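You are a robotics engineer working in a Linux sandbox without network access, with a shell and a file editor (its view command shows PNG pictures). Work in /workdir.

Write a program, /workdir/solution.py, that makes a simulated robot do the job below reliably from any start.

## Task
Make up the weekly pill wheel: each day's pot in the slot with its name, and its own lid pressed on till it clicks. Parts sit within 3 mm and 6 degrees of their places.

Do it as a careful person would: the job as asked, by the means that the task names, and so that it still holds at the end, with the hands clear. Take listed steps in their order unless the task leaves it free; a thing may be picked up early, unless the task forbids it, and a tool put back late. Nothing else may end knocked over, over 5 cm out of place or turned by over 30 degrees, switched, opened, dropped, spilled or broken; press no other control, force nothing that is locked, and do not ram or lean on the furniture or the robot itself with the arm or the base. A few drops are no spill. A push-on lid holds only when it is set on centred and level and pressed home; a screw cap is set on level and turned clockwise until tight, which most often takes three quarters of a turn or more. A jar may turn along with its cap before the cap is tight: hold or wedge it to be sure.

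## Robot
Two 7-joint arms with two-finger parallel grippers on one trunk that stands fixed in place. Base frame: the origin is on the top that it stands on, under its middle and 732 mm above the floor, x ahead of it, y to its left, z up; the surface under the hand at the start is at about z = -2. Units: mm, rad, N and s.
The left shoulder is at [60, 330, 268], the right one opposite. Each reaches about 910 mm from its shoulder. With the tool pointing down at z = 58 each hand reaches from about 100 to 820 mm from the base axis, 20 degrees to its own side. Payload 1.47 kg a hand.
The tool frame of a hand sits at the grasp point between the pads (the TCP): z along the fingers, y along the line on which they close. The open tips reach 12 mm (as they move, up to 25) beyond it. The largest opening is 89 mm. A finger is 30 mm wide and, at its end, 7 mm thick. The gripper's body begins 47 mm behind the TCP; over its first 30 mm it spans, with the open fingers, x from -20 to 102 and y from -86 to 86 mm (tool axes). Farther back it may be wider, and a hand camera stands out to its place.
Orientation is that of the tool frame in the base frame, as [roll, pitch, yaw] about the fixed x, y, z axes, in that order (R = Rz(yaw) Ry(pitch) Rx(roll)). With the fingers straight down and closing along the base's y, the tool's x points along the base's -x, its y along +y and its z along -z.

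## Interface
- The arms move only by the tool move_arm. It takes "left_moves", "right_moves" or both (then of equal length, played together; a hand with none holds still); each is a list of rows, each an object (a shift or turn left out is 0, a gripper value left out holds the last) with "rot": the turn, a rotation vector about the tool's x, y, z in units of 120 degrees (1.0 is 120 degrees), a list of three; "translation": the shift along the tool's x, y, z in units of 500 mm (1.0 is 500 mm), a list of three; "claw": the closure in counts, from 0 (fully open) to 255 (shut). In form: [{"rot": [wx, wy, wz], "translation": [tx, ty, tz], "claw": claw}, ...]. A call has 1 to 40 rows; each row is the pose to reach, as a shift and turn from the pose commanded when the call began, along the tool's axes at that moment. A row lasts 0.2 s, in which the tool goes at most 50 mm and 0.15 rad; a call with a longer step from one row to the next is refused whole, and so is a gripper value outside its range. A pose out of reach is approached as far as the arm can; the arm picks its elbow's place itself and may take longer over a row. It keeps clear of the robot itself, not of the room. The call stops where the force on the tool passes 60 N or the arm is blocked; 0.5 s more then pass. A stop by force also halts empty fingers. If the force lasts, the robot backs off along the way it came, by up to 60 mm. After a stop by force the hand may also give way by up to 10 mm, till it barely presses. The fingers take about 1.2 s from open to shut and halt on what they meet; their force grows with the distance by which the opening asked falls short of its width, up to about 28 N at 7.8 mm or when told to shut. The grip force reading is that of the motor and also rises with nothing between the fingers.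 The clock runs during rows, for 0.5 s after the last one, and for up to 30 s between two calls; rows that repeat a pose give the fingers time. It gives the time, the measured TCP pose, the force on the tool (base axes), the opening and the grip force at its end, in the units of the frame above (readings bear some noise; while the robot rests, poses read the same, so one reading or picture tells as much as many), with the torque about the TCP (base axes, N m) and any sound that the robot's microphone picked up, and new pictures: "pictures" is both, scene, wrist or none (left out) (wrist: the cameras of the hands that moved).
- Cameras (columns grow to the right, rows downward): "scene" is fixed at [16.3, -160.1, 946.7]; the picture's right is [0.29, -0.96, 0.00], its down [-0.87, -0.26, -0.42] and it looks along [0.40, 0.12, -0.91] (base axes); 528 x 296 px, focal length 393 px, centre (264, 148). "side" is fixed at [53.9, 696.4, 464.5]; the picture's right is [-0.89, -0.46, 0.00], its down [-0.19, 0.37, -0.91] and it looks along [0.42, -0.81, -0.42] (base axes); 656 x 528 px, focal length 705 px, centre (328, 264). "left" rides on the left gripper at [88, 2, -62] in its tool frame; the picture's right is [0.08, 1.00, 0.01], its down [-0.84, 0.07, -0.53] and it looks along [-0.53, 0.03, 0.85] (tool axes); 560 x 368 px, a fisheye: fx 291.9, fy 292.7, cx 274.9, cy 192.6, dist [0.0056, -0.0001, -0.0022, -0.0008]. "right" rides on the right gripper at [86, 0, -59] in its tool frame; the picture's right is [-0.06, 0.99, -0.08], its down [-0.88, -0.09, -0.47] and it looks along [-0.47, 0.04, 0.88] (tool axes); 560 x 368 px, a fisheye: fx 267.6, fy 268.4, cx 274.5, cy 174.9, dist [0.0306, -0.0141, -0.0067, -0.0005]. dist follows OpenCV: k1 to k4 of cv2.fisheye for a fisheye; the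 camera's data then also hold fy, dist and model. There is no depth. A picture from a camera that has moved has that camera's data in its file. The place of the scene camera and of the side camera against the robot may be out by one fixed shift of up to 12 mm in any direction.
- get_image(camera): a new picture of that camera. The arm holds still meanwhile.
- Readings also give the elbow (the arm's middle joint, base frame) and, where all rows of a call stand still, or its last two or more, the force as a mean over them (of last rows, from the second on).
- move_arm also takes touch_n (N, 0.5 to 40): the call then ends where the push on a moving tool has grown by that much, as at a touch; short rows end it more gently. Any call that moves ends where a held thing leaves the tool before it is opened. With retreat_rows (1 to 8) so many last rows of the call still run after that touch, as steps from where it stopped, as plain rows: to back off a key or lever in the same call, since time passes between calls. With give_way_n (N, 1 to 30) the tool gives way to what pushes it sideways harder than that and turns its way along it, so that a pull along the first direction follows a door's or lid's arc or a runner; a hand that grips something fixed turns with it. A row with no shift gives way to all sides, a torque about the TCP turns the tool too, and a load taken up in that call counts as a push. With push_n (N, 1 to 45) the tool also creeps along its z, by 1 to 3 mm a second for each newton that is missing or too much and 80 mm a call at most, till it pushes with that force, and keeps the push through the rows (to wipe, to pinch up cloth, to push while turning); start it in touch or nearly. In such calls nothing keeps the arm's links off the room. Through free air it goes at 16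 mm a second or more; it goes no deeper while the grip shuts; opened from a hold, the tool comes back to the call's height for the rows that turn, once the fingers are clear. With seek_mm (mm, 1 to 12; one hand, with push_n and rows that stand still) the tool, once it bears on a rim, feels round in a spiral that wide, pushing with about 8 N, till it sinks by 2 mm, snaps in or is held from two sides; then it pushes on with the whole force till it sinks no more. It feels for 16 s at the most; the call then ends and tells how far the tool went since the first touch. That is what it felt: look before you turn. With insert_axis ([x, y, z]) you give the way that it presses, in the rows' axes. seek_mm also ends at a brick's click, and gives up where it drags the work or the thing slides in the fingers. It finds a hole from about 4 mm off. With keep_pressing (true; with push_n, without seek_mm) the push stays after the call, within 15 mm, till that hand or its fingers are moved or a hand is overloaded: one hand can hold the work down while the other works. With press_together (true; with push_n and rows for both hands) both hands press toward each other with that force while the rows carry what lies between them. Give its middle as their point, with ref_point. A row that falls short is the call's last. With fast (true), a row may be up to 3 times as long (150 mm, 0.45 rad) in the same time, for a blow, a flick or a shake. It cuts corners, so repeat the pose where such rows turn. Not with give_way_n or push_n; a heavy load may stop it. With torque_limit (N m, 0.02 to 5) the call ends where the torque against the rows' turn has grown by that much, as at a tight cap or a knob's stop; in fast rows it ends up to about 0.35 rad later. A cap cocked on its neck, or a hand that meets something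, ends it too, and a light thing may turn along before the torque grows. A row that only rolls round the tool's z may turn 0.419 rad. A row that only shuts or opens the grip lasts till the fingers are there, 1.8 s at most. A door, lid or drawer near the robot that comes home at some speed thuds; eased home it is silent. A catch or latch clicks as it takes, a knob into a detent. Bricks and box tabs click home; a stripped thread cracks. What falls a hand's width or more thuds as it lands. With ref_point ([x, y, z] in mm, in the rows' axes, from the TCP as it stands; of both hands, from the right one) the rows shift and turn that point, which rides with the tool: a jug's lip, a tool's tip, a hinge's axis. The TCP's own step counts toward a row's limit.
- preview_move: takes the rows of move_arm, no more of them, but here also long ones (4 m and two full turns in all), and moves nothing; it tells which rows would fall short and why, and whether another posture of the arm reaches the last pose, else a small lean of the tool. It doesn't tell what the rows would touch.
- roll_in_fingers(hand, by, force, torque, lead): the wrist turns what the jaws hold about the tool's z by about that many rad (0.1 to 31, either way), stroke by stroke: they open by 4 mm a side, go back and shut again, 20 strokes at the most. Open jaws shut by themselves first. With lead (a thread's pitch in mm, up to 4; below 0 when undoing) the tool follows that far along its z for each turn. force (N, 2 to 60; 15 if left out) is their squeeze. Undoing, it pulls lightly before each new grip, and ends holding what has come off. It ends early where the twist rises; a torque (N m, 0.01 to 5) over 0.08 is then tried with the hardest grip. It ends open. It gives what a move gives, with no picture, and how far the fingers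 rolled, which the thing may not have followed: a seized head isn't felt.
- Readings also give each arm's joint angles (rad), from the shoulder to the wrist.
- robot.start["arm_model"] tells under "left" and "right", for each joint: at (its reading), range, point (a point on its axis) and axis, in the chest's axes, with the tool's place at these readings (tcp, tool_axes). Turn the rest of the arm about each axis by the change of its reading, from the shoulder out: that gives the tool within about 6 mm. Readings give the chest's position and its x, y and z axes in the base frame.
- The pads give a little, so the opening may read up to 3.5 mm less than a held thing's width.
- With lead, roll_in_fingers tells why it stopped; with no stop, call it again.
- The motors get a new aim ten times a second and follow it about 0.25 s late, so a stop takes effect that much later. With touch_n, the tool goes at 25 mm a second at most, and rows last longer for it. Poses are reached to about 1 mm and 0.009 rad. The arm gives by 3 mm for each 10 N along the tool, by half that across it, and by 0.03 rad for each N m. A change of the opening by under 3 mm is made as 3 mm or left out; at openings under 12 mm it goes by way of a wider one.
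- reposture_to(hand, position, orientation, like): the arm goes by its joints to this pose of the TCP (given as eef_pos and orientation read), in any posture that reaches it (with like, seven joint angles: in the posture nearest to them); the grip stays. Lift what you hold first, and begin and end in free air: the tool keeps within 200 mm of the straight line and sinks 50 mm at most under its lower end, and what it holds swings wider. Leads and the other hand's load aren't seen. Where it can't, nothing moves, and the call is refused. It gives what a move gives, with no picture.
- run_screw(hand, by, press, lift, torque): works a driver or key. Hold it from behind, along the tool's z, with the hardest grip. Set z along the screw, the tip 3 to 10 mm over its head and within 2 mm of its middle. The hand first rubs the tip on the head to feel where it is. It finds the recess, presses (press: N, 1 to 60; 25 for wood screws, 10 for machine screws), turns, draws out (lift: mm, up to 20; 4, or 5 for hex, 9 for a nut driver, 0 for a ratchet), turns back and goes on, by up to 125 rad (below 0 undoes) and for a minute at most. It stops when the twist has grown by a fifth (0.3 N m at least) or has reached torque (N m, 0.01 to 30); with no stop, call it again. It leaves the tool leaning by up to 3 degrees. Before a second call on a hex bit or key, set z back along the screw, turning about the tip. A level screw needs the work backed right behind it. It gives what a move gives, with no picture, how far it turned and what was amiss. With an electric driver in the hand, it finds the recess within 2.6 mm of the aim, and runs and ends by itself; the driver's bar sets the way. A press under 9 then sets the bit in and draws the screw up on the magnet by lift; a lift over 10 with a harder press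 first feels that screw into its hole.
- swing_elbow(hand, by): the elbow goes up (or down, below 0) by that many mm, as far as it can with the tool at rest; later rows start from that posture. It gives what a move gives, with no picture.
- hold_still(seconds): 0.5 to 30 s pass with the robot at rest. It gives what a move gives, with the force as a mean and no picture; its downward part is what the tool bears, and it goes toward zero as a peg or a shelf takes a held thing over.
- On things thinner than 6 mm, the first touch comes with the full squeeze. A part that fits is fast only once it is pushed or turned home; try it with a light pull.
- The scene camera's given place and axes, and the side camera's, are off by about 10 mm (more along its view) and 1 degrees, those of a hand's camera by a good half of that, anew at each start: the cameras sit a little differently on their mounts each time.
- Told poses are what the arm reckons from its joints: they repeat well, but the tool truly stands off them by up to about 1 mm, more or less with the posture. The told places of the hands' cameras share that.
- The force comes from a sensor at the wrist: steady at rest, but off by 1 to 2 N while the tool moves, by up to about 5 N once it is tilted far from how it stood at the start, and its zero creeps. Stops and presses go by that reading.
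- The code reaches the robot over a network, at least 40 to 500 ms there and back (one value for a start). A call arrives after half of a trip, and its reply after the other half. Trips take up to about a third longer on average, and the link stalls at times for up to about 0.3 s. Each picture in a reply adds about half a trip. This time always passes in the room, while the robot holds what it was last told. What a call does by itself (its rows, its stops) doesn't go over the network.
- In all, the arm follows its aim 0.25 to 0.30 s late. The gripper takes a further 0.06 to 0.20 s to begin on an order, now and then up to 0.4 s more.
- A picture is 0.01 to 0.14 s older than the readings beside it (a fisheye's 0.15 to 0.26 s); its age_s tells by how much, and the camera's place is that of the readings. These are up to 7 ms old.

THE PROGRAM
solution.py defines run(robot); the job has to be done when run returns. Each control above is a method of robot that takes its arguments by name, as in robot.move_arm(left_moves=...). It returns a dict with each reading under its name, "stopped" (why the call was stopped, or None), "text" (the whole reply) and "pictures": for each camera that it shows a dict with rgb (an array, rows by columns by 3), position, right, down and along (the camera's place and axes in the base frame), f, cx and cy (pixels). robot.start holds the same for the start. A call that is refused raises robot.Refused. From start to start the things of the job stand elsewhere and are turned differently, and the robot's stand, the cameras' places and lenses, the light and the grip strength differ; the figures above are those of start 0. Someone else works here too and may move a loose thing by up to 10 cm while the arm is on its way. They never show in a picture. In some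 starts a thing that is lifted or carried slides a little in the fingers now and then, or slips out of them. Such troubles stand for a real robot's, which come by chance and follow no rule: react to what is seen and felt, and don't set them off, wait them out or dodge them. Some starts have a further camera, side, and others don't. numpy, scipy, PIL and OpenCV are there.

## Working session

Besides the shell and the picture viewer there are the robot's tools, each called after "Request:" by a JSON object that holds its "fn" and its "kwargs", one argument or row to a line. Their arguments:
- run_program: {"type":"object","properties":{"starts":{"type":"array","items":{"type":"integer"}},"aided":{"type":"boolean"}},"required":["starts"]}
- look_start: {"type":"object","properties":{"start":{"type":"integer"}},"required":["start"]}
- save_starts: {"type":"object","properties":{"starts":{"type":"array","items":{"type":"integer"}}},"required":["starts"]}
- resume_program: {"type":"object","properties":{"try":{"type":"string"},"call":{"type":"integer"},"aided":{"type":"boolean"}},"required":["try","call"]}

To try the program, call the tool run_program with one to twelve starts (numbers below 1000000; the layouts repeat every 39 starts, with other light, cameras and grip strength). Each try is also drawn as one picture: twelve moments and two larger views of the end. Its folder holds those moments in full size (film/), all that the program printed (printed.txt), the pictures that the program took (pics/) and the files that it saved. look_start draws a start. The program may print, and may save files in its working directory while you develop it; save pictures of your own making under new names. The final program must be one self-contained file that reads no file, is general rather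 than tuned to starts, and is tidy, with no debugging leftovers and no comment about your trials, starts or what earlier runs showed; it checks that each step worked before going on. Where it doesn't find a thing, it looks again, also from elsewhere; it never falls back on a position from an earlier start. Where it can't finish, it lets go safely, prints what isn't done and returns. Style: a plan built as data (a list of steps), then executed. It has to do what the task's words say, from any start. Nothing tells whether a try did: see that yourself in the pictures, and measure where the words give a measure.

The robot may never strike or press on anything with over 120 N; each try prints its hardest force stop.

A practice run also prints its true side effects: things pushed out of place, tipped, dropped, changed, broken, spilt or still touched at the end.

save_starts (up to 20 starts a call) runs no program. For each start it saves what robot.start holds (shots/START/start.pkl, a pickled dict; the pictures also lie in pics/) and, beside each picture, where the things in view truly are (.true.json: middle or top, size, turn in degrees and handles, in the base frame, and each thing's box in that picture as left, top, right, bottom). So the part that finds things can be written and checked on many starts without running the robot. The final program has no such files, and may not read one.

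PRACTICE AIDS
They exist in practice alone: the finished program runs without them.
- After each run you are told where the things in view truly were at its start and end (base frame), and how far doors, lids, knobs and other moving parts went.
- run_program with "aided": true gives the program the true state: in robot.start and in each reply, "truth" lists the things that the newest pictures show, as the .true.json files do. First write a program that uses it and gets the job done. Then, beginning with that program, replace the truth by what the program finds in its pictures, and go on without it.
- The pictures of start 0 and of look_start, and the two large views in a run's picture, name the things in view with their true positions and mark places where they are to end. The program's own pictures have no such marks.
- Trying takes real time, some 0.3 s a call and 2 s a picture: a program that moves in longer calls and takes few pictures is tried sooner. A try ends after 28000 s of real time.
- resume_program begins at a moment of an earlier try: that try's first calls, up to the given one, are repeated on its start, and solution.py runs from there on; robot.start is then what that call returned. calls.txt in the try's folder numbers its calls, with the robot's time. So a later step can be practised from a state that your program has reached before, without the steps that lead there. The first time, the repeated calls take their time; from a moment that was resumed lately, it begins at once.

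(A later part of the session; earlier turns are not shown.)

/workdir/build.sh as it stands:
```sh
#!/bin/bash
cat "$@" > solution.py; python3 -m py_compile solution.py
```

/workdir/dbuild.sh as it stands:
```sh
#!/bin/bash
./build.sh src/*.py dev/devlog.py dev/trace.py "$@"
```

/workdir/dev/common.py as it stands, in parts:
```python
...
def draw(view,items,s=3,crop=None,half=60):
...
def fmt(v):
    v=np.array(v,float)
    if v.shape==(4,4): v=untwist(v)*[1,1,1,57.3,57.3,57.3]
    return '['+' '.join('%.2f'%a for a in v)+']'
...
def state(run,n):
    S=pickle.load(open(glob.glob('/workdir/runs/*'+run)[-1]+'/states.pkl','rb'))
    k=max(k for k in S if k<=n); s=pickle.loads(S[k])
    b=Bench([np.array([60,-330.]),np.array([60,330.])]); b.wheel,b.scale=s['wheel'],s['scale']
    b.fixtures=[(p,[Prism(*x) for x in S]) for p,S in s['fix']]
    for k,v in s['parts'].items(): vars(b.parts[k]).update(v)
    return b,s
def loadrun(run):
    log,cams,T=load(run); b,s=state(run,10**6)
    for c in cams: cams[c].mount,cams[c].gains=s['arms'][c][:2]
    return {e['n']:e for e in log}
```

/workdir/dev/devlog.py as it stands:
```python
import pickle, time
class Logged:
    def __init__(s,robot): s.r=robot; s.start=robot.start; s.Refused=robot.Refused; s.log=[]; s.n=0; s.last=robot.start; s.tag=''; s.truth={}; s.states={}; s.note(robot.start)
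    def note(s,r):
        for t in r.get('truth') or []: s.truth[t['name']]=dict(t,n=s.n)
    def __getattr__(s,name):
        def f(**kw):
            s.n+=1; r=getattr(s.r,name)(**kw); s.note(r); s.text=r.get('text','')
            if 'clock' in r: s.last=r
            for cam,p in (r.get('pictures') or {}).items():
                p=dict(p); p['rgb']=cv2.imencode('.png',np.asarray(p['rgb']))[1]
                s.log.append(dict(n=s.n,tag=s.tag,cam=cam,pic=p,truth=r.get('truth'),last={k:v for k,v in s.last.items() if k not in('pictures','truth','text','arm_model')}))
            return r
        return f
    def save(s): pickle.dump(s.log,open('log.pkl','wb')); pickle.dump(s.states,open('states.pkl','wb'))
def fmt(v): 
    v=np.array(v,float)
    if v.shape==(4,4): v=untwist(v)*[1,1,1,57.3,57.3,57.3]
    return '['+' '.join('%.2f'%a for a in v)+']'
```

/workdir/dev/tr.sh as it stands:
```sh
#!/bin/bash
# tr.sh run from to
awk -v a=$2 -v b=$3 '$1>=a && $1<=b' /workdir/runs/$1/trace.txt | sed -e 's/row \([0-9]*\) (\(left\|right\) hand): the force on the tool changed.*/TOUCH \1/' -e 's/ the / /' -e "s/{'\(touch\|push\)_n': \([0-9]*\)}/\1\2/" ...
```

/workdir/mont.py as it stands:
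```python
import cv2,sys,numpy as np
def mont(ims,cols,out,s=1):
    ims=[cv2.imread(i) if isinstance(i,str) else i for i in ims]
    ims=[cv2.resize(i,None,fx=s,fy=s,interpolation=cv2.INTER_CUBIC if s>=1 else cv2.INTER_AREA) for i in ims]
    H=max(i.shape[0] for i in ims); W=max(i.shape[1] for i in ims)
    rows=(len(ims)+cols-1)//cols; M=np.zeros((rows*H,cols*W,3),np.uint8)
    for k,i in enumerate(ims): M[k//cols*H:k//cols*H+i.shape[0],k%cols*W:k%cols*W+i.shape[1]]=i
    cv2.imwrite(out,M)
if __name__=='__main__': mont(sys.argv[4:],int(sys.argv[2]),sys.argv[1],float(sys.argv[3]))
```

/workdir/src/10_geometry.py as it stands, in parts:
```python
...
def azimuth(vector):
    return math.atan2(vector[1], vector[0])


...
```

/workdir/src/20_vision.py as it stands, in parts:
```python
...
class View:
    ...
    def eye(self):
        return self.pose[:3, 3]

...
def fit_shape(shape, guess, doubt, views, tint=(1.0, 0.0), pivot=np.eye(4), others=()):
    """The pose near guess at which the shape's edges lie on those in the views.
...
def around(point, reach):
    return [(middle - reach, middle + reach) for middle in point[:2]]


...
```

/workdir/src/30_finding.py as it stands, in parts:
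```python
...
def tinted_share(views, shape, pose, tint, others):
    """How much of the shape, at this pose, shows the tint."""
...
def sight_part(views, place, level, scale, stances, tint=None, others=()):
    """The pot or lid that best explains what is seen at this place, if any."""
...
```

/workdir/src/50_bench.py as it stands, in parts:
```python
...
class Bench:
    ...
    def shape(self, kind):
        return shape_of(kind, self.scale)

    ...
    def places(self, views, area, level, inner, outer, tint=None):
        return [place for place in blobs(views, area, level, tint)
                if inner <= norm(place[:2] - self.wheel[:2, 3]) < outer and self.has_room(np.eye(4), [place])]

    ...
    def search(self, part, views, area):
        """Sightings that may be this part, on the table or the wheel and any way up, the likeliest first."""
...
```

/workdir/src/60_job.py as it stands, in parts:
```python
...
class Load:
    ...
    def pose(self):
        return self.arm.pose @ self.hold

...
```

```bash
cd /workdir && dev/tr.sh 024_start170 0 700 170 | grep -v "noreach" | head -80; echo; grep -n "wheel\|PRINT" runs/022_start172/trace.txt | head -12 | cut -c1-170; cat runs/022_start172/printed.txt | head
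```

```text
34 279 ===== seat Thursday pot real 29
40 284  search Thursday pot 2 [('431 -386 12 89', np.float64(0.49))]
46 289  search Thursday pot 2 [('410 -405 14 89', np.float64(0.57))]
47 289  grasp right ('rim and base', 1, 0, np.float64(0.8999999999999999)) False [409.64 -404.84 13.89] tilt 89
49 293  fit Thursday pot [-2.20 -0.15 0.84 -0.28 0.76 1.11] 0.76 99
51 295  fit Thursday pot [0.87 0.05 -0.42 0.54 0.21 -0.53] 0.64 234
51 295  fit Thursday pot [0.37 -0.06 -0.12 0.07 0.13 0.00] 0.68 135
52 298  move r 13 touch4 [0.19 0.42 0.81] F [-0.10 0.40 0.00] gap 36.9   
53 300  move r 1  [0.16 0.26 0.60] F [0.00 0.60 0.50] gap 29.4   
54 301  set aside
55 301  fit Thursday pot [0.76 0.64 -0.01 0.18 0.10 -0.08] 0.64 114
55 301  fit Thursday pot [-1.60 0.68 0.01 0.17 0.12 -0.09] 0.67 108
56 301  set down 190 -120 16 90 lean 40
58 312  move r 20 touch3 [-3.76 0.75 -3.98] F [-0.10 0.00 1.10] gap 29.4  TOUCH 19
59 313  move r 1  [-0.76 0.65 -0.28] F [0.00 0.10 0.20] gap 36.9   
68 327  search Thursday pot 2 [('159 -118 8 91', np.float64(0.48))]
74 334  search Thursday pot 2 [('159 -119 7 90', np.float64(0.46))]
77 339  grasp right ('body', -1, 0, np.float64(0.15)) False [158.64 -118.79 7.36] tilt 90
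79 346  fit Thursday pot [-0.60 -0.78 -0.20 0.21 0.46 -0.85] 0.70 178
81 347  fit Thursday pot [0.02 0.03 0.01 -0.21 -0.20 0.10] 0.68 356
81 347  fit Thursday pot [0.02 0.03 0.01 -0.12 -0.08 0.06] 0.66 178
82 351  move r 13 touch4 [0.67 -0.35 0.15] F [-0.10 0.10 0.10] gap 38.8   
83 352  move r 1  [0.67 -0.35 0.15] F [-0.10 0.30 0.30] gap 31.6   
84 354  set aside
85 354  fit Thursday pot [0.22 0.50 -0.08 -0.25 -0.07 0.14] 0.69 128
85 354  fit Thursday pot [1.53 3.24 -0.05 -0.32 -0.02 0.21] 0.69 128
86 354  set down 202 -107 29 29 lean 69
88 367  move r 20 touch3 [4.52 -0.18 -1.94] F [0.10 0.80 0.50] gap 31.6  TOUCH 20
89 368  move r 1  [0.50 -0.20 -0.38] F [0.10 0.40 0.00] gap 39.7   
92 376  twisted right [ 1.8 -1.8 -0.3  2.1 -0.8  2.8  1.6]
93 379  posture right True [ 0.2 -0.9 -0.6  2.3 -0.4  1.7  0.4]
95 380  move r 1  [0.25 -0.17 -0.20] F [-0.10 0.10 0.00] gap 0.0   
101 387  search Thursday pot 2 []
118 403  search Thursday pot 5 [('184 -109 21 0', np.float64(0.72))]
119 403  grasp right ('wall', 0, 0, 0) True [183.56 -108.88 21.07] tilt 0
121 410  fit Thursday pot [-0.68 -0.73 0.64 -0.63 0.43 -0.05] 0.70 178
123 411  fit Thursday pot [0.02 0.05 0.17 0.04 -0.21 0.16] 0.71 329
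123 411  fit Thursday pot [-0.02 -0.05 -0.03 0.02 -0.10 0.04] 0.73 151
124 414  move r 8 touch4 [-1.22 0.07 -0.39] F [0.00 0.10 0.10] gap 5.9   
125 416  move r 1  [-0.66 0.19 -0.39] F [-0.10 0.10 0.10] gap 2.8   
129 421  fit Thursday pot [-0.16 -0.47 0.18 -0.02 -0.10 -0.19] 0.76 118
129 421  fit Thursday pot [-0.17 -0.47 3.18 -0.01 -0.18 -0.19] 0.76 118
129 421  wheel 0.4 [373.22 -108.99 14.28 0.00 0.00 160.98]
130 425  move r 19 touch4 [0.58 0.53 -6.28] F [-0.20 0.30 0.60] gap 2.8  TOUCH 18
130 425  left 0.3
131 426  move r 1  [-0.54 0.62 -0.50] F [-0.10 0.40 0.00] gap 7.1   
133 429  wheel 0.5 [373.18 -108.56 13.93 0.00 0.00 160.92]
133 429  fit Thursday pot [0.44 -0.68 0.32 -0.21 -0.76 0.25] 0.72 152
133 429 ===== seat Friday pot real 210
137 434  grasp left ('wall', 0, 0, 0) True [162.24 140.44 21.49] tilt 3
139 441  fit Friday pot [-2.37 0.72 0.69 -1.57 -2.41 -2.23] 0.76 178
141 442  fit Friday pot [-0.02 0.33 1.06 -0.54 -0.18 0.07] 0.70 336
141 442  fit Friday pot [-0.05 -0.53 0.04 0.71 0.05 -0.19] 0.72 158
142 445  move l 8 touch4 [-1.19 -0.53 0.00] F [0.00 -0.40 0.10] gap 5.9   
143 446  move l 1  [-0.83 -0.53 0.10] F [0.20 -0.20 0.00] gap 2.8   
146 455  move l 31  [-1.20 0.18 -2.39] F [0.50 -0.60 0.10] gap 2.8   
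147 456  move l 1  [-0.14 0.98 0.00] F [0.20 -0.40 -0.30] gap 2.8   
148 456  fit Friday pot [-0.77 -0.21 0.87 0.33 0.09 -0.12] 0.68 118
148 456  fit Friday pot [-0.71 -0.02 4.09 0.62 -0.04 -0.22] 0.69 118
148 456  wheel 1.6 [373.53 -107.43 16.02 0.00 0.00 160.48]
149 460  move l 18 touch4 [-0.39 0.47 -6.86] F [0.10 -0.20 0.60] gap 2.8  TOUCH 16
149 460  left 0.9
150 462  move l 1  [-0.42 0.43 0.00] F [0.10 -0.20 0.00] gap 5.6   
152 464  wheel 0.2 [373.71 -107.38 16.27 0.00 0.00 160.48]
152 464  fit Friday pot [0.41 -0.70 -0.18 -0.09 -0.30 -0.08] 0.75 152
152 464 PRINT []

1:2 0 ===== find the wheel real 3
34:128 204  wheel 0.2 [282.88 -0.06 25.18 0.00 0.00 0.76]
38:132 212  wheel 0.5 [282.48 -0.28 24.90 0.00 0.00 0.78]
61:159 257  wheel 0.7 [283.11 0.10 25.32 0.00 0.00 0.76]
65:163 266  wheel 0.3 [282.89 -0.10 25.45 0.00 0.00 0.68]
76:174 282  wheel 0.3 [282.68 -0.26 25.29 0.00 0.00 0.67]
80:178 290  wheel 0.2 [282.78 -0.41 25.41 0.00 0.00 0.67]
91:189 306  wheel 0.3 [283.05 -0.44 25.17 0.00 0.00 0.71]
95:193 314  wheel 0.4 [282.66 -0.45 25.21 0.00 0.00 0.65]
106:204 330  wheel 0.2 [282.84 -0.46 25.56 0.00 0.00 0.65]
110:208 338  wheel 0.3 [282.65 -0.34 25.73 0.00 0.00 0.71]
121:221 358  wheel 0.4 [282.59 -0.05 25.54 0.00 0.00 0.79]
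401 The pill wheel is made up.
```

```bash
cd /workdir && cat > dev/t45.py <<'E'
exec(open('/workdir/dev/common.py').read())
ims=[]
for run,ns,place in (('024_start170',(98,101),(184,-109)),('023_start170',(613,616),(315,107))):
    L=loadrun(run)
    b,s=state(run,ns[0]); p=b.parts['pot',3]
    views=[L[n]['view'] for n in ns]
    for c in (place,(202,-107),(317,94)):
        print([(fmt(x.pose),x.support) for x in b.search(p,views,around(np.r_[c,0.],180))], np.round(b.places(views,around(np.r_[c,0.],180),b.table,0,1000,p.tint)).tolist())
    seen=sight_part(views,np.r_[place,10.],b.table,b.scale,{'pot':[np.eye(4)]},p.tint,[])
    print(fmt(seen.pose),seen.support,azimuth(seen.tint),tinted_share(views,b.shape('pot'),seen.pose,p.tint,[]))
    for v in views:
        f=fit_shape(b.shape('pot'),seen.pose,(3,3,.1,.01,.01,.1),[v],p.tint); print(fmt(f.pose),f.support)
        ims+=[draw(v,[],5,seen.pose[:3,3],35),draw(v,[(b.shape('pot'),seen.pose)],5,seen.pose[:3,3],35)]
cv2.imwrite('v/c170.png',np.vstack([np.hstack(ims[:4]),np.hstack(ims[4:])]))
E
OMP_NUM_THREADS=1 python dev/t45.py
```

```text
[] [[220.0, 68.0, 10.0], [55.0, -52.0, 10.0], [307.0, 11.0, 10.0], [286.0, -73.0, 10.0], [184.0, -118.0, 10.0], [103.0, 50.0, 10.0], [67.0, -4.0, 10.0], [52.0, 44.0, 10.0], [187.0, -7.0, 10.0]]
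[] [[220.0, 70.0, 10.0], [55.0, -50.0, 10.0], [307.0, 10.0, 10.0], [286.0, -74.0, 10.0], [184.0, -116.0, 10.0], [103.0, 52.0, 10.0], [67.0, -2.0, 10.0], [52.0, 43.0, 10.0], [187.0, -8.0, 10.0]]
[] [[218.0, 67.0, 10.0], [305.0, 13.0, 10.0], [287.0, -74.0, 10.0], [320.0, 238.0, 10.0], [263.0, 241.0, 10.0], [137.0, 19.0, 10.0], [188.0, -8.0, 10.0]]
[184.76 -110.56 23.03 -6.48 -3.33 101.86] 0.4129758707814585 2.112947811391939 0.4110898661567878
[184.91 -110.64 23.05 -6.45 -3.26 102.04] 0.541182200295475
[184.01 -108.71 22.90 -6.69 -3.00 105.29] 0.4440631195359253
[('[316.22 103.63 28.62 1.31 2.07 8.23]', np.float64(0.4533706958809677))] [[249.0, 245.0, 10.0], [324.0, 245.0, 10.0], [309.0, 17.0, 10.0], [243.0, 173.0, 10.0], [156.0, 179.0, 10.0], [315.0, 95.0, 10.0], [234.0, 125.0, 10.0], [297.0, -55.0, 10.0]]
[] [[307.0, 19.0, 10.0], [289.0, -65.0, 10.0], [58.0, -41.0, 10.0], [67.0, 16.0, 10.0]]
[('[430.49 -88.28 36.99 15.88 -90.48 15.42]', np.float64(0.3593005646770207))] [[248.0, 241.0, 10.0], [137.0, 187.0, 10.0], [326.0, 244.0, 10.0], [308.0, 19.0, 10.0], [242.0, 172.0, 10.0], [287.0, -65.0, 10.0], [317.0, 94.0, 10.0], [236.0, 124.0, 10.0]]
[316.22 103.63 28.62 1.31 2.07 8.23] 0.45337069588096685 2.2651658115075843 0.6195028680688337
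[316.41 103.26 28.60 1.29 1.98 8.86] 0.5354325794567328
[315.44 104.06 28.66 1.08 1.61 8.51] 0.5288126971041812
```

View /workdir/v/c170.png

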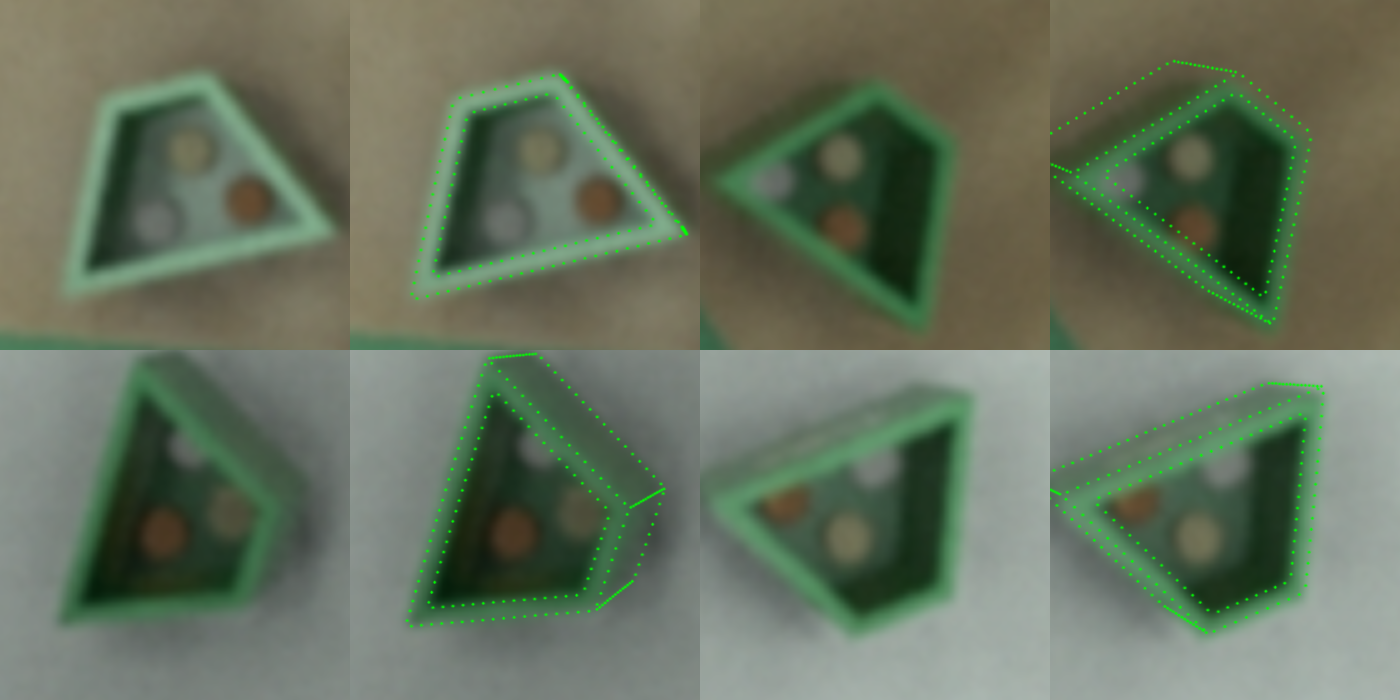

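```bash
cd /workdir && ./dbuild.sh && python -c "import ast;ast.parse(open('solution.py').read())" && grep -c "def resume" solution.py; awk 'length>120' src/*.py; cat dev/sum.py
```

```text
0
import sys,glob,re
pat=sys.argv[1]; W=int(sys.argv[2]) if len(sys.argv)>2 else 150
for d in sorted(glob.glob('/workdir/runs/'+pat+'*')):
    try: L=open(d+'/trace.txt').read().splitlines()
    except Exception: print(d,'no trace'); continue
    n=int(d.split('start')[1]); 
    print('##',d.split('/')[-1],'layout',n%39,'calls',L[-1].split()[:2],'noreach',sum('noreach' in l for l in L),'aside',sum('set aside' in l for l in L),'lowelbow',sum('LOW ELBOW' in l for l in L),'push',[re.search(r"push_n': (\d+)",l).group(1) for l in L if 'snap' in l and 'push_n' in l],[l for l in L if '=====' in l][-1].split()[-1])
    for l in L:
        if ' search' in l: print('   ',l[:W])
```

Request:
{"fn": "run_program", "kwargs": {
  "starts": [176,177,178,179,180,181,182,183,184,185,186,209]
}}

```text
start 176: the program ran to its end; ended at 712 s after 398 calls; force stops 0; side effects: none; picture: runs/025_start176/film.png
truly, at the start (base frame, mm): pill wheel base middle [352.0, 11.0, 16.0], turned -76.0 degrees; monday pot middle [366.0, 339.0, 17.0], turned 69.0 degrees; tuesday pot middle [247.0, 161.0, 21.0], turned -76.0 degrees; wednesday pot middle [299.0, 280.0, 21.0], turned -64.0 degrees; thursday pot middle [447.0, -152.0, 21.0], turned -81.0 degrees; friday pot middle [114.0, 230.0, 15.0], turned 129.0 degrees; saturday pot middle [377.0, 167.0, 21.0], turned -77.0 degrees; sunday pot middle [330.0, -146.0, 21.0], turned 33.0 degrees; monday lid middle [495.0, -291.0, 16.0], turned 32.0 degrees; tuesday lid middle [440.0, -345.0, 13.0], turned 90.0 degrees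; wednesday lid middle [434.0, 128.0, 16.0], turned -147.0 degrees; thursday lid middle [312.0, 164.0, 16.0], turned -80.0 degrees; friday lid middle [217.0, -221.0, 13.0], turned 156.0 degrees; saturday lid middle [232.0, -173.0, 16.0], turned 77.0 degrees; sunday lid middle [362.0, -348.0, 13.0], turned -176.0 degrees; grey lid board middle [365.0, -234.0, 3.0], turned -87.0 degrees
truly, at the end (base frame, mm): pill wheel base middle [352.0, 11.0, 16.0], turned -76.0 degrees; monday pot middle [313.0, 1.0, 37.0], turned -76.0 degrees; tuesday pot middle [320.0, 36.0, 37.0], turned -128.0 degrees; wednesday pot middle [352.0, 51.0, 37.0], turned -179.0 degrees; thursday pot middle [383.0, 36.0, 37.0], turned 129.0 degrees; friday pot middle [392.0, 3.0, 37.0], turned 78.0 degrees; saturday pot middle [371.0, -25.0, 37.0], turned 27.0 degrees; sunday pot middle [335.0, -25.0, 37.0], turned -25.0 degrees; monday lid middle [313.0, 1.0, 57.0], turned -76.0 degrees; tuesday lid middle [320.0, 36.0, 57.0], turned -128.0 degrees; wednesday lid middle [352.0, 51.0, 57.0], turned -179.0 degrees; thursday lid middle [383.0, 36.0, 57.0], turned 129.0 degrees; friday lid middle [392.0, 3.0, 57.0], turned 78.0 degrees; saturday lid middle [371.0, -25.0, 57.0], turned 26.0 degrees; sunday lid middle [335.0, -25.0, 57.0], turned -25.0 degrees; filter cap middle [304.0, -541.0, 19.0], turned -80.0 degrees
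227 Trying to click the Monday lid on: the Monday lid did not go down into its place
244 Trying to click the Monday lid on: the arm was stopped: stopped in row 4 (right hand): the held thing left the tool; the commanded pose is now the measured one
398 The pill wheel is made up.

start 177: the program ran to its end; ended at 677 s after 409 calls; force stops 0; side effects: none; picture: runs/025_start177/film.png
truly, at the start (base frame, mm): pill wheel base middle [346.0, -80.0, 13.0], turned -104.0 degrees; monday pot middle [459.0, 231.0, 18.0], turned -95.0 degrees; tuesday pot middle [249.0, 211.0, 18.0], turned -74.0 degrees; wednesday pot middle [366.0, 64.0, 18.0], turned 9.0 degrees; thursday pot middle [393.0, 214.0, 18.0], turned 9.0 degrees; friday pot middle [356.0, -401.0, 18.0], turned 69.0 degrees; saturday pot middle [310.0, -267.0, 18.0], turned 90.0 degrees; sunday pot middle [405.0, -219.0, 18.0], turned -15.0 degrees; monday lid middle [322.0, 224.0, 14.0], turned 107.0 degrees; tuesday lid middle [434.0, 65.0, 14.0], turned 67.0 degrees; wednesday lid middle [305.0, -429.0, 9.0], turned -150.0 degrees; thursday lid middle [197.0, 51.0, 14.0], turned 161.0 degrees; friday lid middle [215.0, -245.0, 14.0], turned 76.0 degrees; saturday lid middle [199.0, -348.0, 13.0], turned -170.0 degrees; sunday lid middle [470.0, -395.0, 14.0], turned -80.0 degrees; pill wheel leaflet middle [610.0, -38.0, 135.0], turned -88.0 degrees
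truly, at the end (base frame, mm): pill wheel base middle [347.0, -81.0, 13.0], turned -104.0 degrees; monday pot middle [307.0, -71.0, 35.0], turned -104.0 degrees; tuesday pot middle [330.0, -43.0, 35.0], turned -155.0 degrees; wednesday pot middle [366.0, -44.0, 35.0], turned 153.0 degrees; thursday pot middle [389.0, -74.0, 35.0], turned 102.0 degrees; friday pot middle [379.0, -108.0, 35.0], turned 50.0 degrees; saturday pot middle [347.0, -122.0, 35.0], turned -1.0 degrees; sunday pot middle [315.0, -106.0, 35.0], turned -53.0 degrees; monday lid middle [307.0, -71.0, 56.0], turned -104.0 degrees; tuesday lid middle [330.0, -43.0, 56.0], turned -155.0 degrees; wednesday lid middle [366.0, -44.0, 56.0], turned 153.0 degrees; thursday lid middle [389.0, -74.0, 56.0], turned 102.0 degrees; friday lid middle [379.0, -108.0, 56.0], turned 50.0 degrees; saturday lid middle [347.0, -122.0, 56.0], turned -1.0 degrees; sunday lid middle [315.0, -106.0, 56.0], turned -53.0 degrees; filter cap middle [282.0, -576.0, 16.0], turned -104.0 degrees
114 Trying to seat the Wednesday pot: the Wednesday pot has slipped out of the fingers
132 Trying to seat the Wednesday pot: the arm was stopped: stopped in row 5 (right hand): the held thing left the tool; the commanded pose is now the measured one
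409 The pill wheel is made up.

start 178: the program ran to its end; ended at 557 s after 333 calls; force stops 0; side effects: none; picture: runs/025_start178/film.png
truly, at the start (base frame, mm): pill wheel base middle [338.0, 8.0, 10.0], turned -76.0 degrees; monday pot middle [344.0, 286.0, 15.0], turned -72.0 degrees; tuesday pot middle [235.0, 171.0, 15.0], turned -71.0 degrees; wednesday pot middle [363.0, 356.0, 13.0], turned -3.0 degrees; thursday pot middle [296.0, 179.0, 15.0], turned -75.0 degrees; friday pot middle [104.0, 220.0, 9.0], turned -71.0 degrees; saturday pot middle [392.0, 153.0, 15.0], turned -77.0 degrees; sunday pot middle [363.0, -113.0, 15.0], turned 162.0 degrees; monday lid middle [488.0, -241.0, 11.0], turned 29.0 degrees; tuesday lid middle [411.0, -279.0, 11.0], turned 82.0 degrees; wednesday lid middle [299.0, -120.0, 11.0], turned 147.0 degrees; thursday lid middle [436.0, -106.0, 11.0], turned 106.0 degrees; friday lid middle [355.0, -286.0, 11.0], turned -33.0 degrees; saturday lid middle [251.0, -323.0, 11.0], turned -134.0 degrees; sunday lid middle [264.0, 302.0, 11.0], turned -170.0 degrees; grey lid board middle [362.0, -212.0, -3.0], turned -83.0 degrees
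truly, at the end (base frame, mm): pill wheel base middle [339.0, 9.0, 10.0], turned -76.0 degrees; monday pot middle [298.0, -1.0, 33.0], turned -76.0 degrees; tuesday pot middle [305.0, 36.0, 33.0], turned -128.0 degrees; wednesday pot middle [339.0, 52.0, 33.0], turned -179.0 degrees; thursday pot middle [371.0, 36.0, 33.0], turned 130.0 degrees; friday pot middle [381.0, 1.0, 33.0], turned 78.0 degrees; saturday pot middle [358.0, -28.0, 33.0], turned 27.0 degrees; sunday pot middle [322.0, -30.0, 33.0], turned -25.0 degrees; monday lid middle [298.0, -1.0, 53.0], turned -76.0 degrees; tuesday lid middle [305.0, 36.0, 53.0], turned -128.0 degrees; wednesday lid middle [339.0, 52.0, 53.0], turned -179.0 degrees; thursday lid middle [371.0, 36.0, 53.0], turned 130.0 degrees; friday lid middle [381.0, 1.0, 53.0], turned 78.0 degrees; saturday lid middle [358.0, -28.0, 53.0], turned 27.0 degrees; sunday lid middle [322.0, -30.0, 53.0], turned -24.0 degrees; filter cap middle [320.0, -498.0, 13.0], turned -89.0 degrees
333 The pill wheel is made up.

start 179: the program ran to its end; ended at 597 s after 345 calls; force stops 0; side effects: none; picture: runs/025_start179/film.png
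truly, at the start (base frame, mm): pill wheel base middle [371.0, 61.0, 11.0], turned -156.0 degrees; monday pot middle [360.0, 347.0, 15.0], turned -74.0 degrees; tuesday pot middle [201.0, 214.0, 13.0], turned 36.0 degrees; wednesday pot middle [472.0, 384.0, 12.0], turned -27.0 degrees; thursday pot middle [307.0, 244.0, 15.0], turned -78.0 degrees; friday pot middle [435.0, 211.0, 15.0], turned 124.0 degrees; saturday pot middle [413.0, -98.0, 15.0], turned -132.0 degrees; sunday pot middle [291.0, 354.0, 15.0], turned -80.0 degrees; monday lid middle [228.0, 384.0, 10.0], turned -68.0 degrees; tuesday lid middle [414.0, -223.0, 10.0], turned -39.0 degrees; wednesday lid middle [236.0, -96.0, 9.0], turned -166.0 degrees; thursday lid middle [348.0, -241.0, 10.0], turned -7.0 degrees; friday lid middle [503.0, -94.0, 8.0], turned 91.0 degrees; saturday lid middle [236.0, -284.0, 5.0], turned -129.0 degrees; sunday lid middle [509.0, -203.0, 9.0], turned 61.0 degrees; grey lid board middle [372.0, -153.0, -4.0], turned -85.0 degrees
truly, at the end (base frame, mm): pill wheel base middle [371.0, 62.0, 11.0], turned -156.0 degrees; monday pot middle [354.0, 101.0, 34.0], turned -156.0 degrees; tuesday pot middle [392.0, 101.0, 34.0], turned 153.0 degrees; wednesday pot middle [415.0, 70.0, 34.0], turned 101.0 degrees; thursday pot middle [406.0, 34.0, 34.0], turned 50.0 degrees; friday pot middle [371.0, 18.0, 34.0], turned -2.0 degrees; saturday pot middle [337.0, 36.0, 34.0], turned -53.0 degrees; sunday pot middle [329.0, 74.0, 34.0], turned -105.0 degrees; monday lid middle [354.0, 101.0, 55.0], turned -157.0 degrees; tuesday lid middle [392.0, 101.0, 55.0], turned 153.0 degrees; wednesday lid middle [415.0, 70.0, 55.0], turned 101.0 degrees; thursday lid middle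 [406.0, 34.0, 55.0], turned 49.0 degrees; friday lid middle [371.0, 18.0, 55.0], turned -3.0 degrees; saturday lid middle [337.0, 36.0, 55.0], turned -53.0 degrees; sunday lid middle [329.0, 74.0, 55.0], turned -105.0 degrees; muslin cloth middle [234.0, 531.0, 16.0], its own corners [[254.0, 541.0, -6.0], [229.0, 419.0, -6.0], [308.0, 486.0, -6.0], [225.0, 656.0, -6.0]], 25% lying open
291 Trying to click the Saturday lid on: the right arm fell short of its goal
345 The pill wheel is made up.

start 180: the program ran to its end; ended at 685 s after 431 calls; force stops 0; side effects: none; picture: runs/025_start180/film.png
truly, at the start (base frame, mm): pill wheel base middle [359.0, -15.0, 15.0], turned -107.0 degrees; monday pot middle [567.0, 291.0, 17.0], turned -33.0 degrees; tuesday pot middle [342.0, 162.0, 20.0], turned 6.0 degrees; wednesday pot middle [619.0, 180.0, 14.0], turned 14.0 degrees; thursday pot middle [378.0, 278.0, 20.0], turned -110.0 degrees; friday pot middle [216.0, 265.0, 14.0], turned -179.0 degrees; saturday pot middle [426.0, 130.0, 20.0], turned -148.0 degrees; sunday pot middle [292.0, -175.0, 20.0], turned 79.0 degrees; monday lid middle [407.0, -341.0, 15.0], turned -98.0 degrees; tuesday lid middle [168.0, -239.0, 13.0], turned 3.0 degrees; wednesday lid middle [201.0, -102.0, 12.0], turned -18.0 degrees; thursday lid middle [421.0, -202.0, 15.0], turned -110.0 degrees; friday lid middle [278.0, 145.0, 15.0], turned 70.0 degrees; saturday lid middle [200.0, -312.0, 15.0], turned 96.0 degrees; sunday lid middle [357.0, -189.0, 15.0], turned -95.0 degrees; pill wheel leaflet middle [619.0, -94.0, 131.0], turned -102.0 degrees
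truly, at the end (base frame, mm): pill wheel base middle [359.0, -15.0, 15.0], turned -107.0 degrees; monday pot middle [317.0, -2.0, 37.0], turned -107.0 degrees; tuesday pot middle [343.0, 25.0, 37.0], turned -158.0 degrees; wednesday pot middle [380.0, 22.0, 37.0], turned 151.0 degrees; thursday pot middle [401.0, -7.0, 37.0], turned 99.0 degrees; friday pot middle [391.0, -43.0, 37.0], turned 48.0 degrees; saturday pot middle [357.0, -58.0, 37.0], turned -4.0 degrees; sunday pot middle [324.0, -40.0, 37.0], turned -55.0 degrees; monday lid middle [317.0, -2.0, 58.0], turned -106.0 degrees; tuesday lid middle [343.0, 25.0, 58.0], turned -158.0 degrees; wednesday lid middle [380.0, 22.0, 58.0], turned 150.0 degrees; thursday lid middle [401.0, -7.0, 58.0], turned 98.0 degrees; friday lid middle [391.0, -43.0, 58.0], turned 47.0 degrees; saturday lid middle [357.0, -58.0, 58.0], turned -4.0 degrees; sunday lid middle [324.0, -40.0, 58.0], turned -55.0 degrees; saline vial middle [270.0, -504.0, 31.0], turned -81.0 degrees
114 Trying to seat the Wednesday pot: the fingers did not get down round the Wednesday pot
124 Trying to seat the Wednesday pot: the fingers did not get down round the Wednesday pot
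140 Trying to seat the Wednesday pot: the fingers did not get down round the Wednesday pot
153 Trying to seat the Wednesday pot: the fingers did not get down round the Wednesday pot
431 The pill wheel is made up.

start 181: the program ran to its end; ended at 707 s after 462 calls; force stops 0; side effects: none; picture: runs/025_start181/film.png
truly, at the start (base frame, mm): pill wheel base middle [278.0, 292.0, 8.0], turned -63.0 degrees; monday pot middle [107.0, 436.0, 14.0], turned -111.0 degrees; tuesday pot middle [155.0, 582.0, 14.0], turned 88.0 degrees; wednesday pot middle [212.0, 129.0, 14.0], turned -117.0 degrees; thursday pot middle [200.0, 461.0, 14.0], turned 110.0 degrees; friday pot middle [-25.0, 537.0, 8.0], turned 72.0 degrees; saturday pot middle [252.0, 651.0, 8.0], turned -2.0 degrees; sunday pot middle [303.0, -21.0, 14.0], turned -167.0 degrees; monday lid middle [318.0, 472.0, 9.0], turned 38.0 degrees; tuesday lid middle [384.0, 37.0, 9.0], turned -90.0 degrees; wednesday lid middle [185.0, 41.0, 6.0], turned -77.0 degrees; thursday lid middle [409.0, 172.0, 9.0], turned 155.0 degrees; friday lid middle [356.0, 177.0, 9.0], turned 77.0 degrees; saturday lid middle [217.0, -50.0, 7.0], turned -83.0 degrees; sunday lid middle [334.0, 589.0, 9.0], turned 162.0 degrees; muslin cloth middle [91.0, 738.0, 14.0], its own corners [[110.0, 750.0, -7.0], [102.0, 627.0, -7.0], [171.0, 704.0, -7.0], [64.0, 860.0, -7.0]], 25% lying open
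truly, at the end (base frame, mm): pill wheel base middle [279.0, 291.0, 8.0], turned -63.0 degrees; monday pot middle [243.0, 273.0, 30.0], turned -63.0 degrees; tuesday pot middle [241.0, 309.0, 30.0], turned -115.0 degrees; wednesday pot middle [269.0, 331.0, 30.0], turned -166.0 degrees; thursday pot middle [303.0, 325.0, 30.0], turned 143.0 degrees; friday pot middle [320.0, 291.0, 30.0], turned 91.0 degrees; saturday pot middle [304.0, 259.0, 30.0], turned 40.0 degrees; sunday pot middle [271.0, 250.0, 30.0], turned -12.0 degrees; monday lid middle [243.0, 273.0, 50.0], turned -63.0 degrees; tuesday lid middle [241.0, 309.0, 50.0], turned -115.0 degrees; wednesday lid middle [269.0, 331.0, 50.0], turned -166.0 degrees; thursday lid middle [303.0, 325.0, 50.0], turned 143.0 degrees; friday lid middle [320.0, 291.0, 50.0], turned 91.0 degrees; saturday lid middle [304.0, 259.0, 51.0], turned 40.0 degrees; sunday lid middle [271.0, 250.0, 50.0], turned -12.0 degrees; white pot board middle [223.0, 519.0, -5.0], turned -77.0 degrees
136 Trying to seat the Tuesday pot: the right arm has no clear way to its goal
153 Trying to seat the Tuesday pot: the fingers did not get down round the Tuesday pot
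196 Trying to seat the Tuesday pot: the right arm has no clear way to its goal
462 The pill wheel is made up.

start 182: the program ran to its end; ended at 512 s after 325 calls; force stops 0; side effects: none; picture: runs/025_start182/film.png
truly, at the start (base frame, mm): pill wheel base middle [382.0, -82.0, 15.0], turned -86.0 degrees; monday pot middle [384.0, 203.0, 20.0], turned -74.0 degrees; tuesday pot middle [271.0, 95.0, 20.0], turned -74.0 degrees; wednesday pot middle [429.0, 257.0, 20.0], turned -87.0 degrees; thursday pot middle [446.0, -202.0, 20.0], turned -98.0 degrees; friday pot middle [263.0, 192.0, 20.0], turned -76.0 degrees; saturday pot middle [392.0, 106.0, 20.0], turned -75.0 degrees; sunday pot middle [323.0, 197.0, 20.0], turned -87.0 degrees; monday lid middle [495.0, -370.0, 15.0], turned -113.0 degrees; tuesday lid middle [562.0, -331.0, 15.0], turned 50.0 degrees; wednesday lid middle [344.0, -261.0, 15.0], turned -89.0 degrees; thursday lid middle [526.0, -247.0, 15.0], turned -93.0 degrees; friday lid middle [455.0, 84.0, 15.0], turned -16.0 degrees; saturday lid middle [282.0, -392.0, 9.0], turned 80.0 degrees; sunday lid middle [395.0, -392.0, 15.0], turned -152.0 degrees; grey lid board middle [439.0, -303.0, 0.0], turned -86.0 degrees
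truly, at the end (base frame, mm): pill wheel base middle [382.0, -82.0, 15.0], turned -86.0 degrees; monday pot middle [338.0, -86.0, 39.0], turned -86.0 degrees; tuesday pot middle [353.0, -50.0, 39.0], turned -137.0 degrees; wednesday pot middle [390.0, -38.0, 39.0], turned 171.0 degrees; thursday pot middle [421.0, -59.0, 39.0], turned 120.0 degrees; friday pot middle [424.0, -98.0, 39.0], turned 68.0 degrees; saturday pot middle [396.0, -124.0, 39.0], turned 17.0 degrees; sunday pot middle [357.0, -118.0, 39.0], turned -34.0 degrees; monday lid middle [338.0, -86.0, 60.0], turned -86.0 degrees; tuesday lid middle [353.0, -50.0, 60.0], turned -137.0 degrees; wednesday lid middle [390.0, -38.0, 60.0], turned 171.0 degrees; thursday lid middle [421.0, -59.0, 60.0], turned 120.0 degrees; friday lid middle [424.0, -98.0, 60.0], turned 68.0 degrees; saturday lid middle [396.0, -124.0, 60.0], turned 17.0 degrees; sunday lid middle [357.0, -118.0, 60.0], turned -34.0 degrees; filter cap middle [379.0, -552.0, 17.0], turned -97.0 degrees
325 The pill wheel is made up.

start 183: the program ran to its end; ended at 724 s after 358 calls; force stops 0; side effects: none; picture: runs/025_start183/film.png
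truly, at the start (base frame, mm): pill wheel base middle [336.0, 4.0, 17.0], turned -103.0 degrees; monday pot middle [400.0, 294.0, 22.0], turned 13.0 degrees; tuesday pot middle [225.0, 163.0, 21.0], turned -132.0 degrees; wednesday pot middle [329.0, -329.0, 22.0], turned 27.0 degrees; thursday pot middle [309.0, 152.0, 22.0], turned 87.0 degrees; friday pot middle [150.0, 251.0, 15.0], turned -13.0 degrees; saturday pot middle [396.0, 163.0, 22.0], turned 59.0 degrees; sunday pot middle [487.0, 129.0, 19.0], turned -100.0 degrees; monday lid middle [233.0, -336.0, 13.0], turned 3.0 degrees; tuesday lid middle [466.0, 291.0, 16.0], turned 172.0 degrees; wednesday lid middle [167.0, -147.0, 11.0], turned 150.0 degrees; thursday lid middle [441.0, -326.0, 10.0], turned 54.0 degrees; friday lid middle [452.0, -147.0, 14.0], turned -24.0 degrees; saturday lid middle [212.0, -262.0, 16.0], turned -97.0 degrees; sunday lid middle [346.0, -175.0, 16.0], turned -90.0 degrees; grey lid board middle [309.0, -222.0, 2.0], turned -97.0 degrees
truly, at the end (base frame, mm): pill wheel base middle [336.0, 5.0, 17.0], turned -103.0 degrees; monday pot middle [291.0, 16.0, 41.0], turned -102.0 degrees; tuesday pot middle [317.0, 46.0, 41.0], turned -154.0 degrees; wednesday pot middle [355.0, 46.0, 41.0], turned 155.0 degrees; thursday pot middle [380.0, 16.0, 41.0], turned 103.0 degrees; friday pot middle [371.0, -24.0, 41.0], turned 52.0 degrees; saturday pot middle [337.0, -41.0, 41.0], turned 0.0 degrees; sunday pot middle [301.0, -25.0, 41.0], turned -51.0 degrees; monday lid middle [291.0, 16.0, 63.0], turned -102.0 degrees; tuesday lid middle [317.0, 46.0, 63.0], turned -154.0 degrees; wednesday lid middle [355.0, 46.0, 63.0], turned 154.0 degrees; thursday lid middle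 [380.0, 16.0, 63.0], turned 103.0 degrees; friday lid middle [371.0, -24.0, 63.0], turned 51.0 degrees; saturday lid middle [337.0, -41.0, 63.0], turned 0.0 degrees; sunday lid middle [301.0, -25.0, 63.0], turned -51.0 degrees; saline vial middle [276.0, -523.0, 33.0], turned -96.0 degrees
82 Trying to seat the Monday pot: the Monday pot is not where it was seen
358 The pill wheel is made up.

start 184: the program ran to its end; ended at 687 s after 383 calls; force stops 0; side effects: none; picture: runs/025_start184/film.png
truly, at the start (base frame, mm): pill wheel base middle [256.0, 51.0, 17.0], turned 74.0 degrees; monday pot middle [364.0, 333.0, 22.0], turned -76.0 degrees; tuesday pot middle [464.0, 327.0, 22.0], turned -75.0 degrees; wednesday pot middle [462.0, 188.0, 22.0], turned -70.0 degrees; thursday pot middle [286.0, 202.0, 22.0], turned 167.0 degrees; friday pot middle [200.0, 281.0, 22.0], turned -13.0 degrees; saturday pot middle [370.0, 231.0, 22.0], turned -77.0 degrees; sunday pot middle [279.0, 354.0, 22.0], turned 84.0 degrees; monday lid middle [326.0, -91.0, 16.0], turned -16.0 degrees; tuesday lid middle [348.0, -253.0, 16.0], turned -70.0 degrees; wednesday lid middle [229.0, -127.0, 16.0], turned -129.0 degrees; thursday lid middle [423.0, -247.0, 16.0], turned 55.0 degrees; friday lid middle [259.0, -296.0, 13.0], turned -117.0 degrees; saturday lid middle [234.0, -211.0, 16.0], turned -56.0 degrees; sunday lid middle [466.0, -78.0, 16.0], turned -142.0 degrees; grey lid board middle [362.0, -169.0, 1.0], turned -86.0 degrees
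truly, at the end (base frame, mm): pill wheel base middle [256.0, 51.0, 17.0], turned 74.0 degrees; monday pot middle [301.0, 36.0, 42.0], turned 74.0 degrees; tuesday pot middle [274.0, 8.0, 42.0], turned 23.0 degrees; wednesday pot middle [234.0, 10.0, 42.0], turned -29.0 degrees; thursday pot middle [211.0, 43.0, 42.0], turned -80.0 degrees; friday pot middle [222.0, 82.0, 42.0], turned -132.0 degrees; saturday pot middle [259.0, 98.0, 42.0], turned 176.0 degrees; sunday pot middle [294.0, 79.0, 42.0], turned 125.0 degrees; monday lid middle [301.0, 36.0, 65.0], turned 73.0 degrees; tuesday lid middle [274.0, 8.0, 65.0], turned 23.0 degrees; wednesday lid middle [234.0, 10.0, 65.0], turned -29.0 degrees; thursday lid middle [211.0, 43.0, 65.0], turned -81.0 degrees; friday lid middle [222.0, 82.0, 65.0], turned -132.0 degrees; saturday lid middle [259.0, 98.0, 65.0], turned 176.0 degrees; sunday lid middle [294.0, 79.0, 65.0], turned 125.0 degrees; muslin cloth middle [239.0, 517.0, 21.0], its own corners [[259.0, 527.0, -1.0], [231.0, 406.0, -1.0], [312.0, 471.0, -1.0], [233.0, 643.0, -1.0]], 25% lying open
98 Trying to seat the Monday pot: the Monday pot did not go down into its place
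161 Trying to seat the Thursday pot: the arm was stopped: stopped in row 5 (left hand): the held thing left the tool; the commanded pose is now the measured one
383 The pill wheel is made up.

start 185: the program ran to its end; ended at 523 s after 329 calls; force stops 0; side effects: none; picture: runs/025_start185/film.png
truly, at the start (base frame, mm): pill wheel base middle [326.0, 5.0, 17.0], turned -76.0 degrees; monday pot middle [416.0, 345.0, 18.0], turned -62.0 degrees; tuesday pot middle [202.0, 163.0, 22.0], turned -73.0 degrees; wednesday pot middle [453.0, 267.0, 20.0], turned -113.0 degrees; thursday pot middle [274.0, 168.0, 22.0], turned -138.0 degrees; friday pot middle [158.0, 246.0, 22.0], turned 101.0 degrees; saturday pot middle [254.0, 272.0, 22.0], turned 73.0 degrees; sunday pot middle [279.0, -150.0, 22.0], turned -20.0 degrees; monday lid middle [400.0, 150.0, 17.0], turned 23.0 degrees; tuesday lid middle [387.0, -271.0, 17.0], turned -85.0 degrees; wednesday lid middle [324.0, -347.0, 10.0], turned -8.0 degrees; thursday lid middle [471.0, -188.0, 17.0], turned 68.0 degrees; friday lid middle [471.0, -333.0, 10.0], turned -166.0 degrees; saturday lid middle [201.0, -288.0, 15.0], turned 26.0 degrees; sunday lid middle [365.0, -143.0, 17.0], turned 34.0 degrees; grey lid board middle [347.0, -230.0, 2.0], turned -84.0 degrees
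truly, at the end (base frame, mm): pill wheel base middle [326.0, 5.0, 17.0], turned -76.0 degrees; monday pot middle [282.0, -7.0, 42.0], turned -76.0 degrees; tuesday pot middle [289.0, 34.0, 42.0], turned -127.0 degrees; wednesday pot middle [326.0, 51.0, 42.0], turned -179.0 degrees; thursday pot middle [362.0, 34.0, 42.0], turned 130.0 degrees; friday pot middle [372.0, -4.0, 42.0], turned 78.0 degrees; saturday pot middle [347.0, -36.0, 42.0], turned 27.0 degrees; sunday pot middle [307.0, -37.0, 42.0], turned -25.0 degrees; monday lid middle [282.0, -7.0, 64.0], turned -76.0 degrees; tuesday lid middle [289.0, 34.0, 64.0], turned -127.0 degrees; wednesday lid middle [326.0, 51.0, 64.0], turned -179.0 degrees; thursday lid middle [362.0, 34.0, 64.0], turned 129.0 degrees; friday lid middle [372.0, -4.0, 64.0], turned 77.0 degrees; saturday lid middle [347.0, -36.0, 64.0], turned 27.0 degrees; sunday lid middle [307.0, -37.0, 64.0], turned -25.0 degrees; filter cap middle [266.0, -529.0, 17.0], turned -97.0 degrees
329 The pill wheel is made up.

start 186: the program ran to its end; ended at 567 s after 357 calls; force stops 0; side effects: none; picture: runs/025_start186/film.png
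truly, at the start (base frame, mm): pill wheel base middle [367.0, 45.0, 15.0], turned -71.0 degrees; monday pot middle [366.0, 333.0, 20.0], turned -35.0 degrees; tuesday pot middle [232.0, 191.0, 20.0], turned 9.0 degrees; wednesday pot middle [487.0, 279.0, 20.0], turned -88.0 degrees; thursday pot middle [308.0, 190.0, 20.0], turned 161.0 degrees; friday pot middle [212.0, 272.0, 17.0], turned 152.0 degrees; saturday pot middle [476.0, -276.0, 20.0], turned -133.0 degrees; sunday pot middle [483.0, 382.0, 16.0], turned 20.0 degrees; monday lid middle [335.0, -144.0, 15.0], turned -89.0 degrees; tuesday lid middle [390.0, -278.0, 15.0], turned 176.0 degrees; wednesday lid middle [216.0, -104.0, 11.0], turned 100.0 degrees; thursday lid middle [419.0, 176.0, 15.0], turned -125.0 degrees; friday lid middle [285.0, -252.0, 15.0], turned -179.0 degrees; saturday lid middle [419.0, -95.0, 15.0], turned 128.0 degrees; sunday lid middle [218.0, -277.0, 11.0], turned -67.0 degrees; pill wheel leaflet middle [633.0, 38.0, 133.0], turned -91.0 degrees
truly, at the end (base frame, mm): pill wheel base middle [367.0, 45.0, 15.0], turned -71.0 degrees; monday pot middle [326.0, 31.0, 38.0], turned -71.0 degrees; tuesday pot middle [331.0, 69.0, 38.0], turned -123.0 degrees; wednesday pot middle [364.0, 89.0, 38.0], turned -174.0 degrees; thursday pot middle [399.0, 75.0, 38.0], turned 134.0 degrees; friday pot middle [412.0, 40.0, 38.0], turned 83.0 degrees; saturday pot middle [390.0, 8.0, 38.0], turned 31.0 degrees; sunday pot middle [353.0, 4.0, 38.0], turned -20.0 degrees; monday lid middle [326.0, 31.0, 60.0], turned -71.0 degrees; tuesday lid middle [331.0, 69.0, 60.0], turned -122.0 degrees; wednesday lid middle [364.0, 89.0, 60.0], turned -175.0 degrees; thursday lid middle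 [399.0, 75.0, 60.0], turned 134.0 degrees; friday lid middle [412.0, 40.0, 60.0], turned 83.0 degrees; saturday lid middle [390.0, 8.0, 60.0], turned 31.0 degrees; sunday lid middle [353.0, 4.0, 60.0], turned -20.0 degrees; nose piece middle [308.0, -522.0, 24.0], turned -95.0 degrees
357 The pill wheel is made up.

start 209: the program ran to its end; ended at 562 s after 352 calls; force stops 0; side effects: none; picture: runs/025_start209/film.png
truly, at the start (base frame, mm): pill wheel base middle [373.0, -109.0, 9.0], turned -109.0 degrees; monday pot middle [417.0, 210.0, 14.0], turned -24.0 degrees; tuesday pot middle [216.0, 61.0, 10.0], turned 42.0 degrees; wednesday pot middle [326.0, 91.0, 14.0], turned -30.0 degrees; thursday pot middle [395.0, -418.0, 14.0], turned 132.0 degrees; friday pot middle [163.0, 138.0, 8.0], turned 168.0 degrees; saturday pot middle [524.0, 205.0, 8.0], turned -93.0 degrees; sunday pot middle [298.0, -268.0, 14.0], turned -96.0 degrees; monday lid middle [481.0, 32.0, 9.0], turned 146.0 degrees; tuesday lid middle [404.0, 85.0, 9.0], turned 72.0 degrees; wednesday lid middle [192.0, -261.0, 6.0], turned 150.0 degrees; thursday lid middle [452.0, -338.0, 8.0], turned 111.0 degrees; friday lid middle [422.0, -251.0, 9.0], turned 158.0 degrees; saturday lid middle [234.0, -431.0, 5.0], turned 88.0 degrees; sunday lid middle [358.0, -273.0, 9.0], turned -88.0 degrees; pill wheel leaflet middle [608.0, -120.0, 131.0], turned -95.0 degrees
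truly, at the end (base frame, mm): pill wheel base middle [373.0, -109.0, 9.0], turned -109.0 degrees; monday pot middle [335.0, -96.0, 30.0], turned -109.0 degrees; tuesday pot middle [360.0, -70.0, 30.0], turned -160.0 degrees; wednesday pot middle [394.0, -74.0, 30.0], turned 148.0 degrees; thursday pot middle [413.0, -103.0, 30.0], turned 97.0 degrees; friday pot middle [402.0, -137.0, 30.0], turned 45.0 degrees; saturday pot middle [369.0, -148.0, 30.0], turned -6.0 degrees; sunday pot middle [340.0, -130.0, 30.0], turned -58.0 degrees; monday lid middle [335.0, -96.0, 50.0], turned -109.0 degrees; tuesday lid middle [360.0, -70.0, 50.0], turned -161.0 degrees; wednesday lid middle [394.0, -74.0, 50.0], turned 148.0 degrees; thursday lid middle [413.0, -103.0, 50.0], turned 97.0 degrees; friday lid middle [402.0, -137.0, 50.0], turned 46.0 degrees; saturday lid middle [369.0, -148.0, 50.0], turned -6.0 degrees; sunday lid middle [340.0, -130.0, 50.0], turned -58.0 degrees; jet cone middle [283.0, -532.0, 17.0], turned -105.0 degrees
82 Trying to seat the Monday pot: the Monday pot is not where it was seen
167 Trying to seat the Friday pot: the fingers did not get down round the Friday pot
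352 The pill wheel is made up.
```

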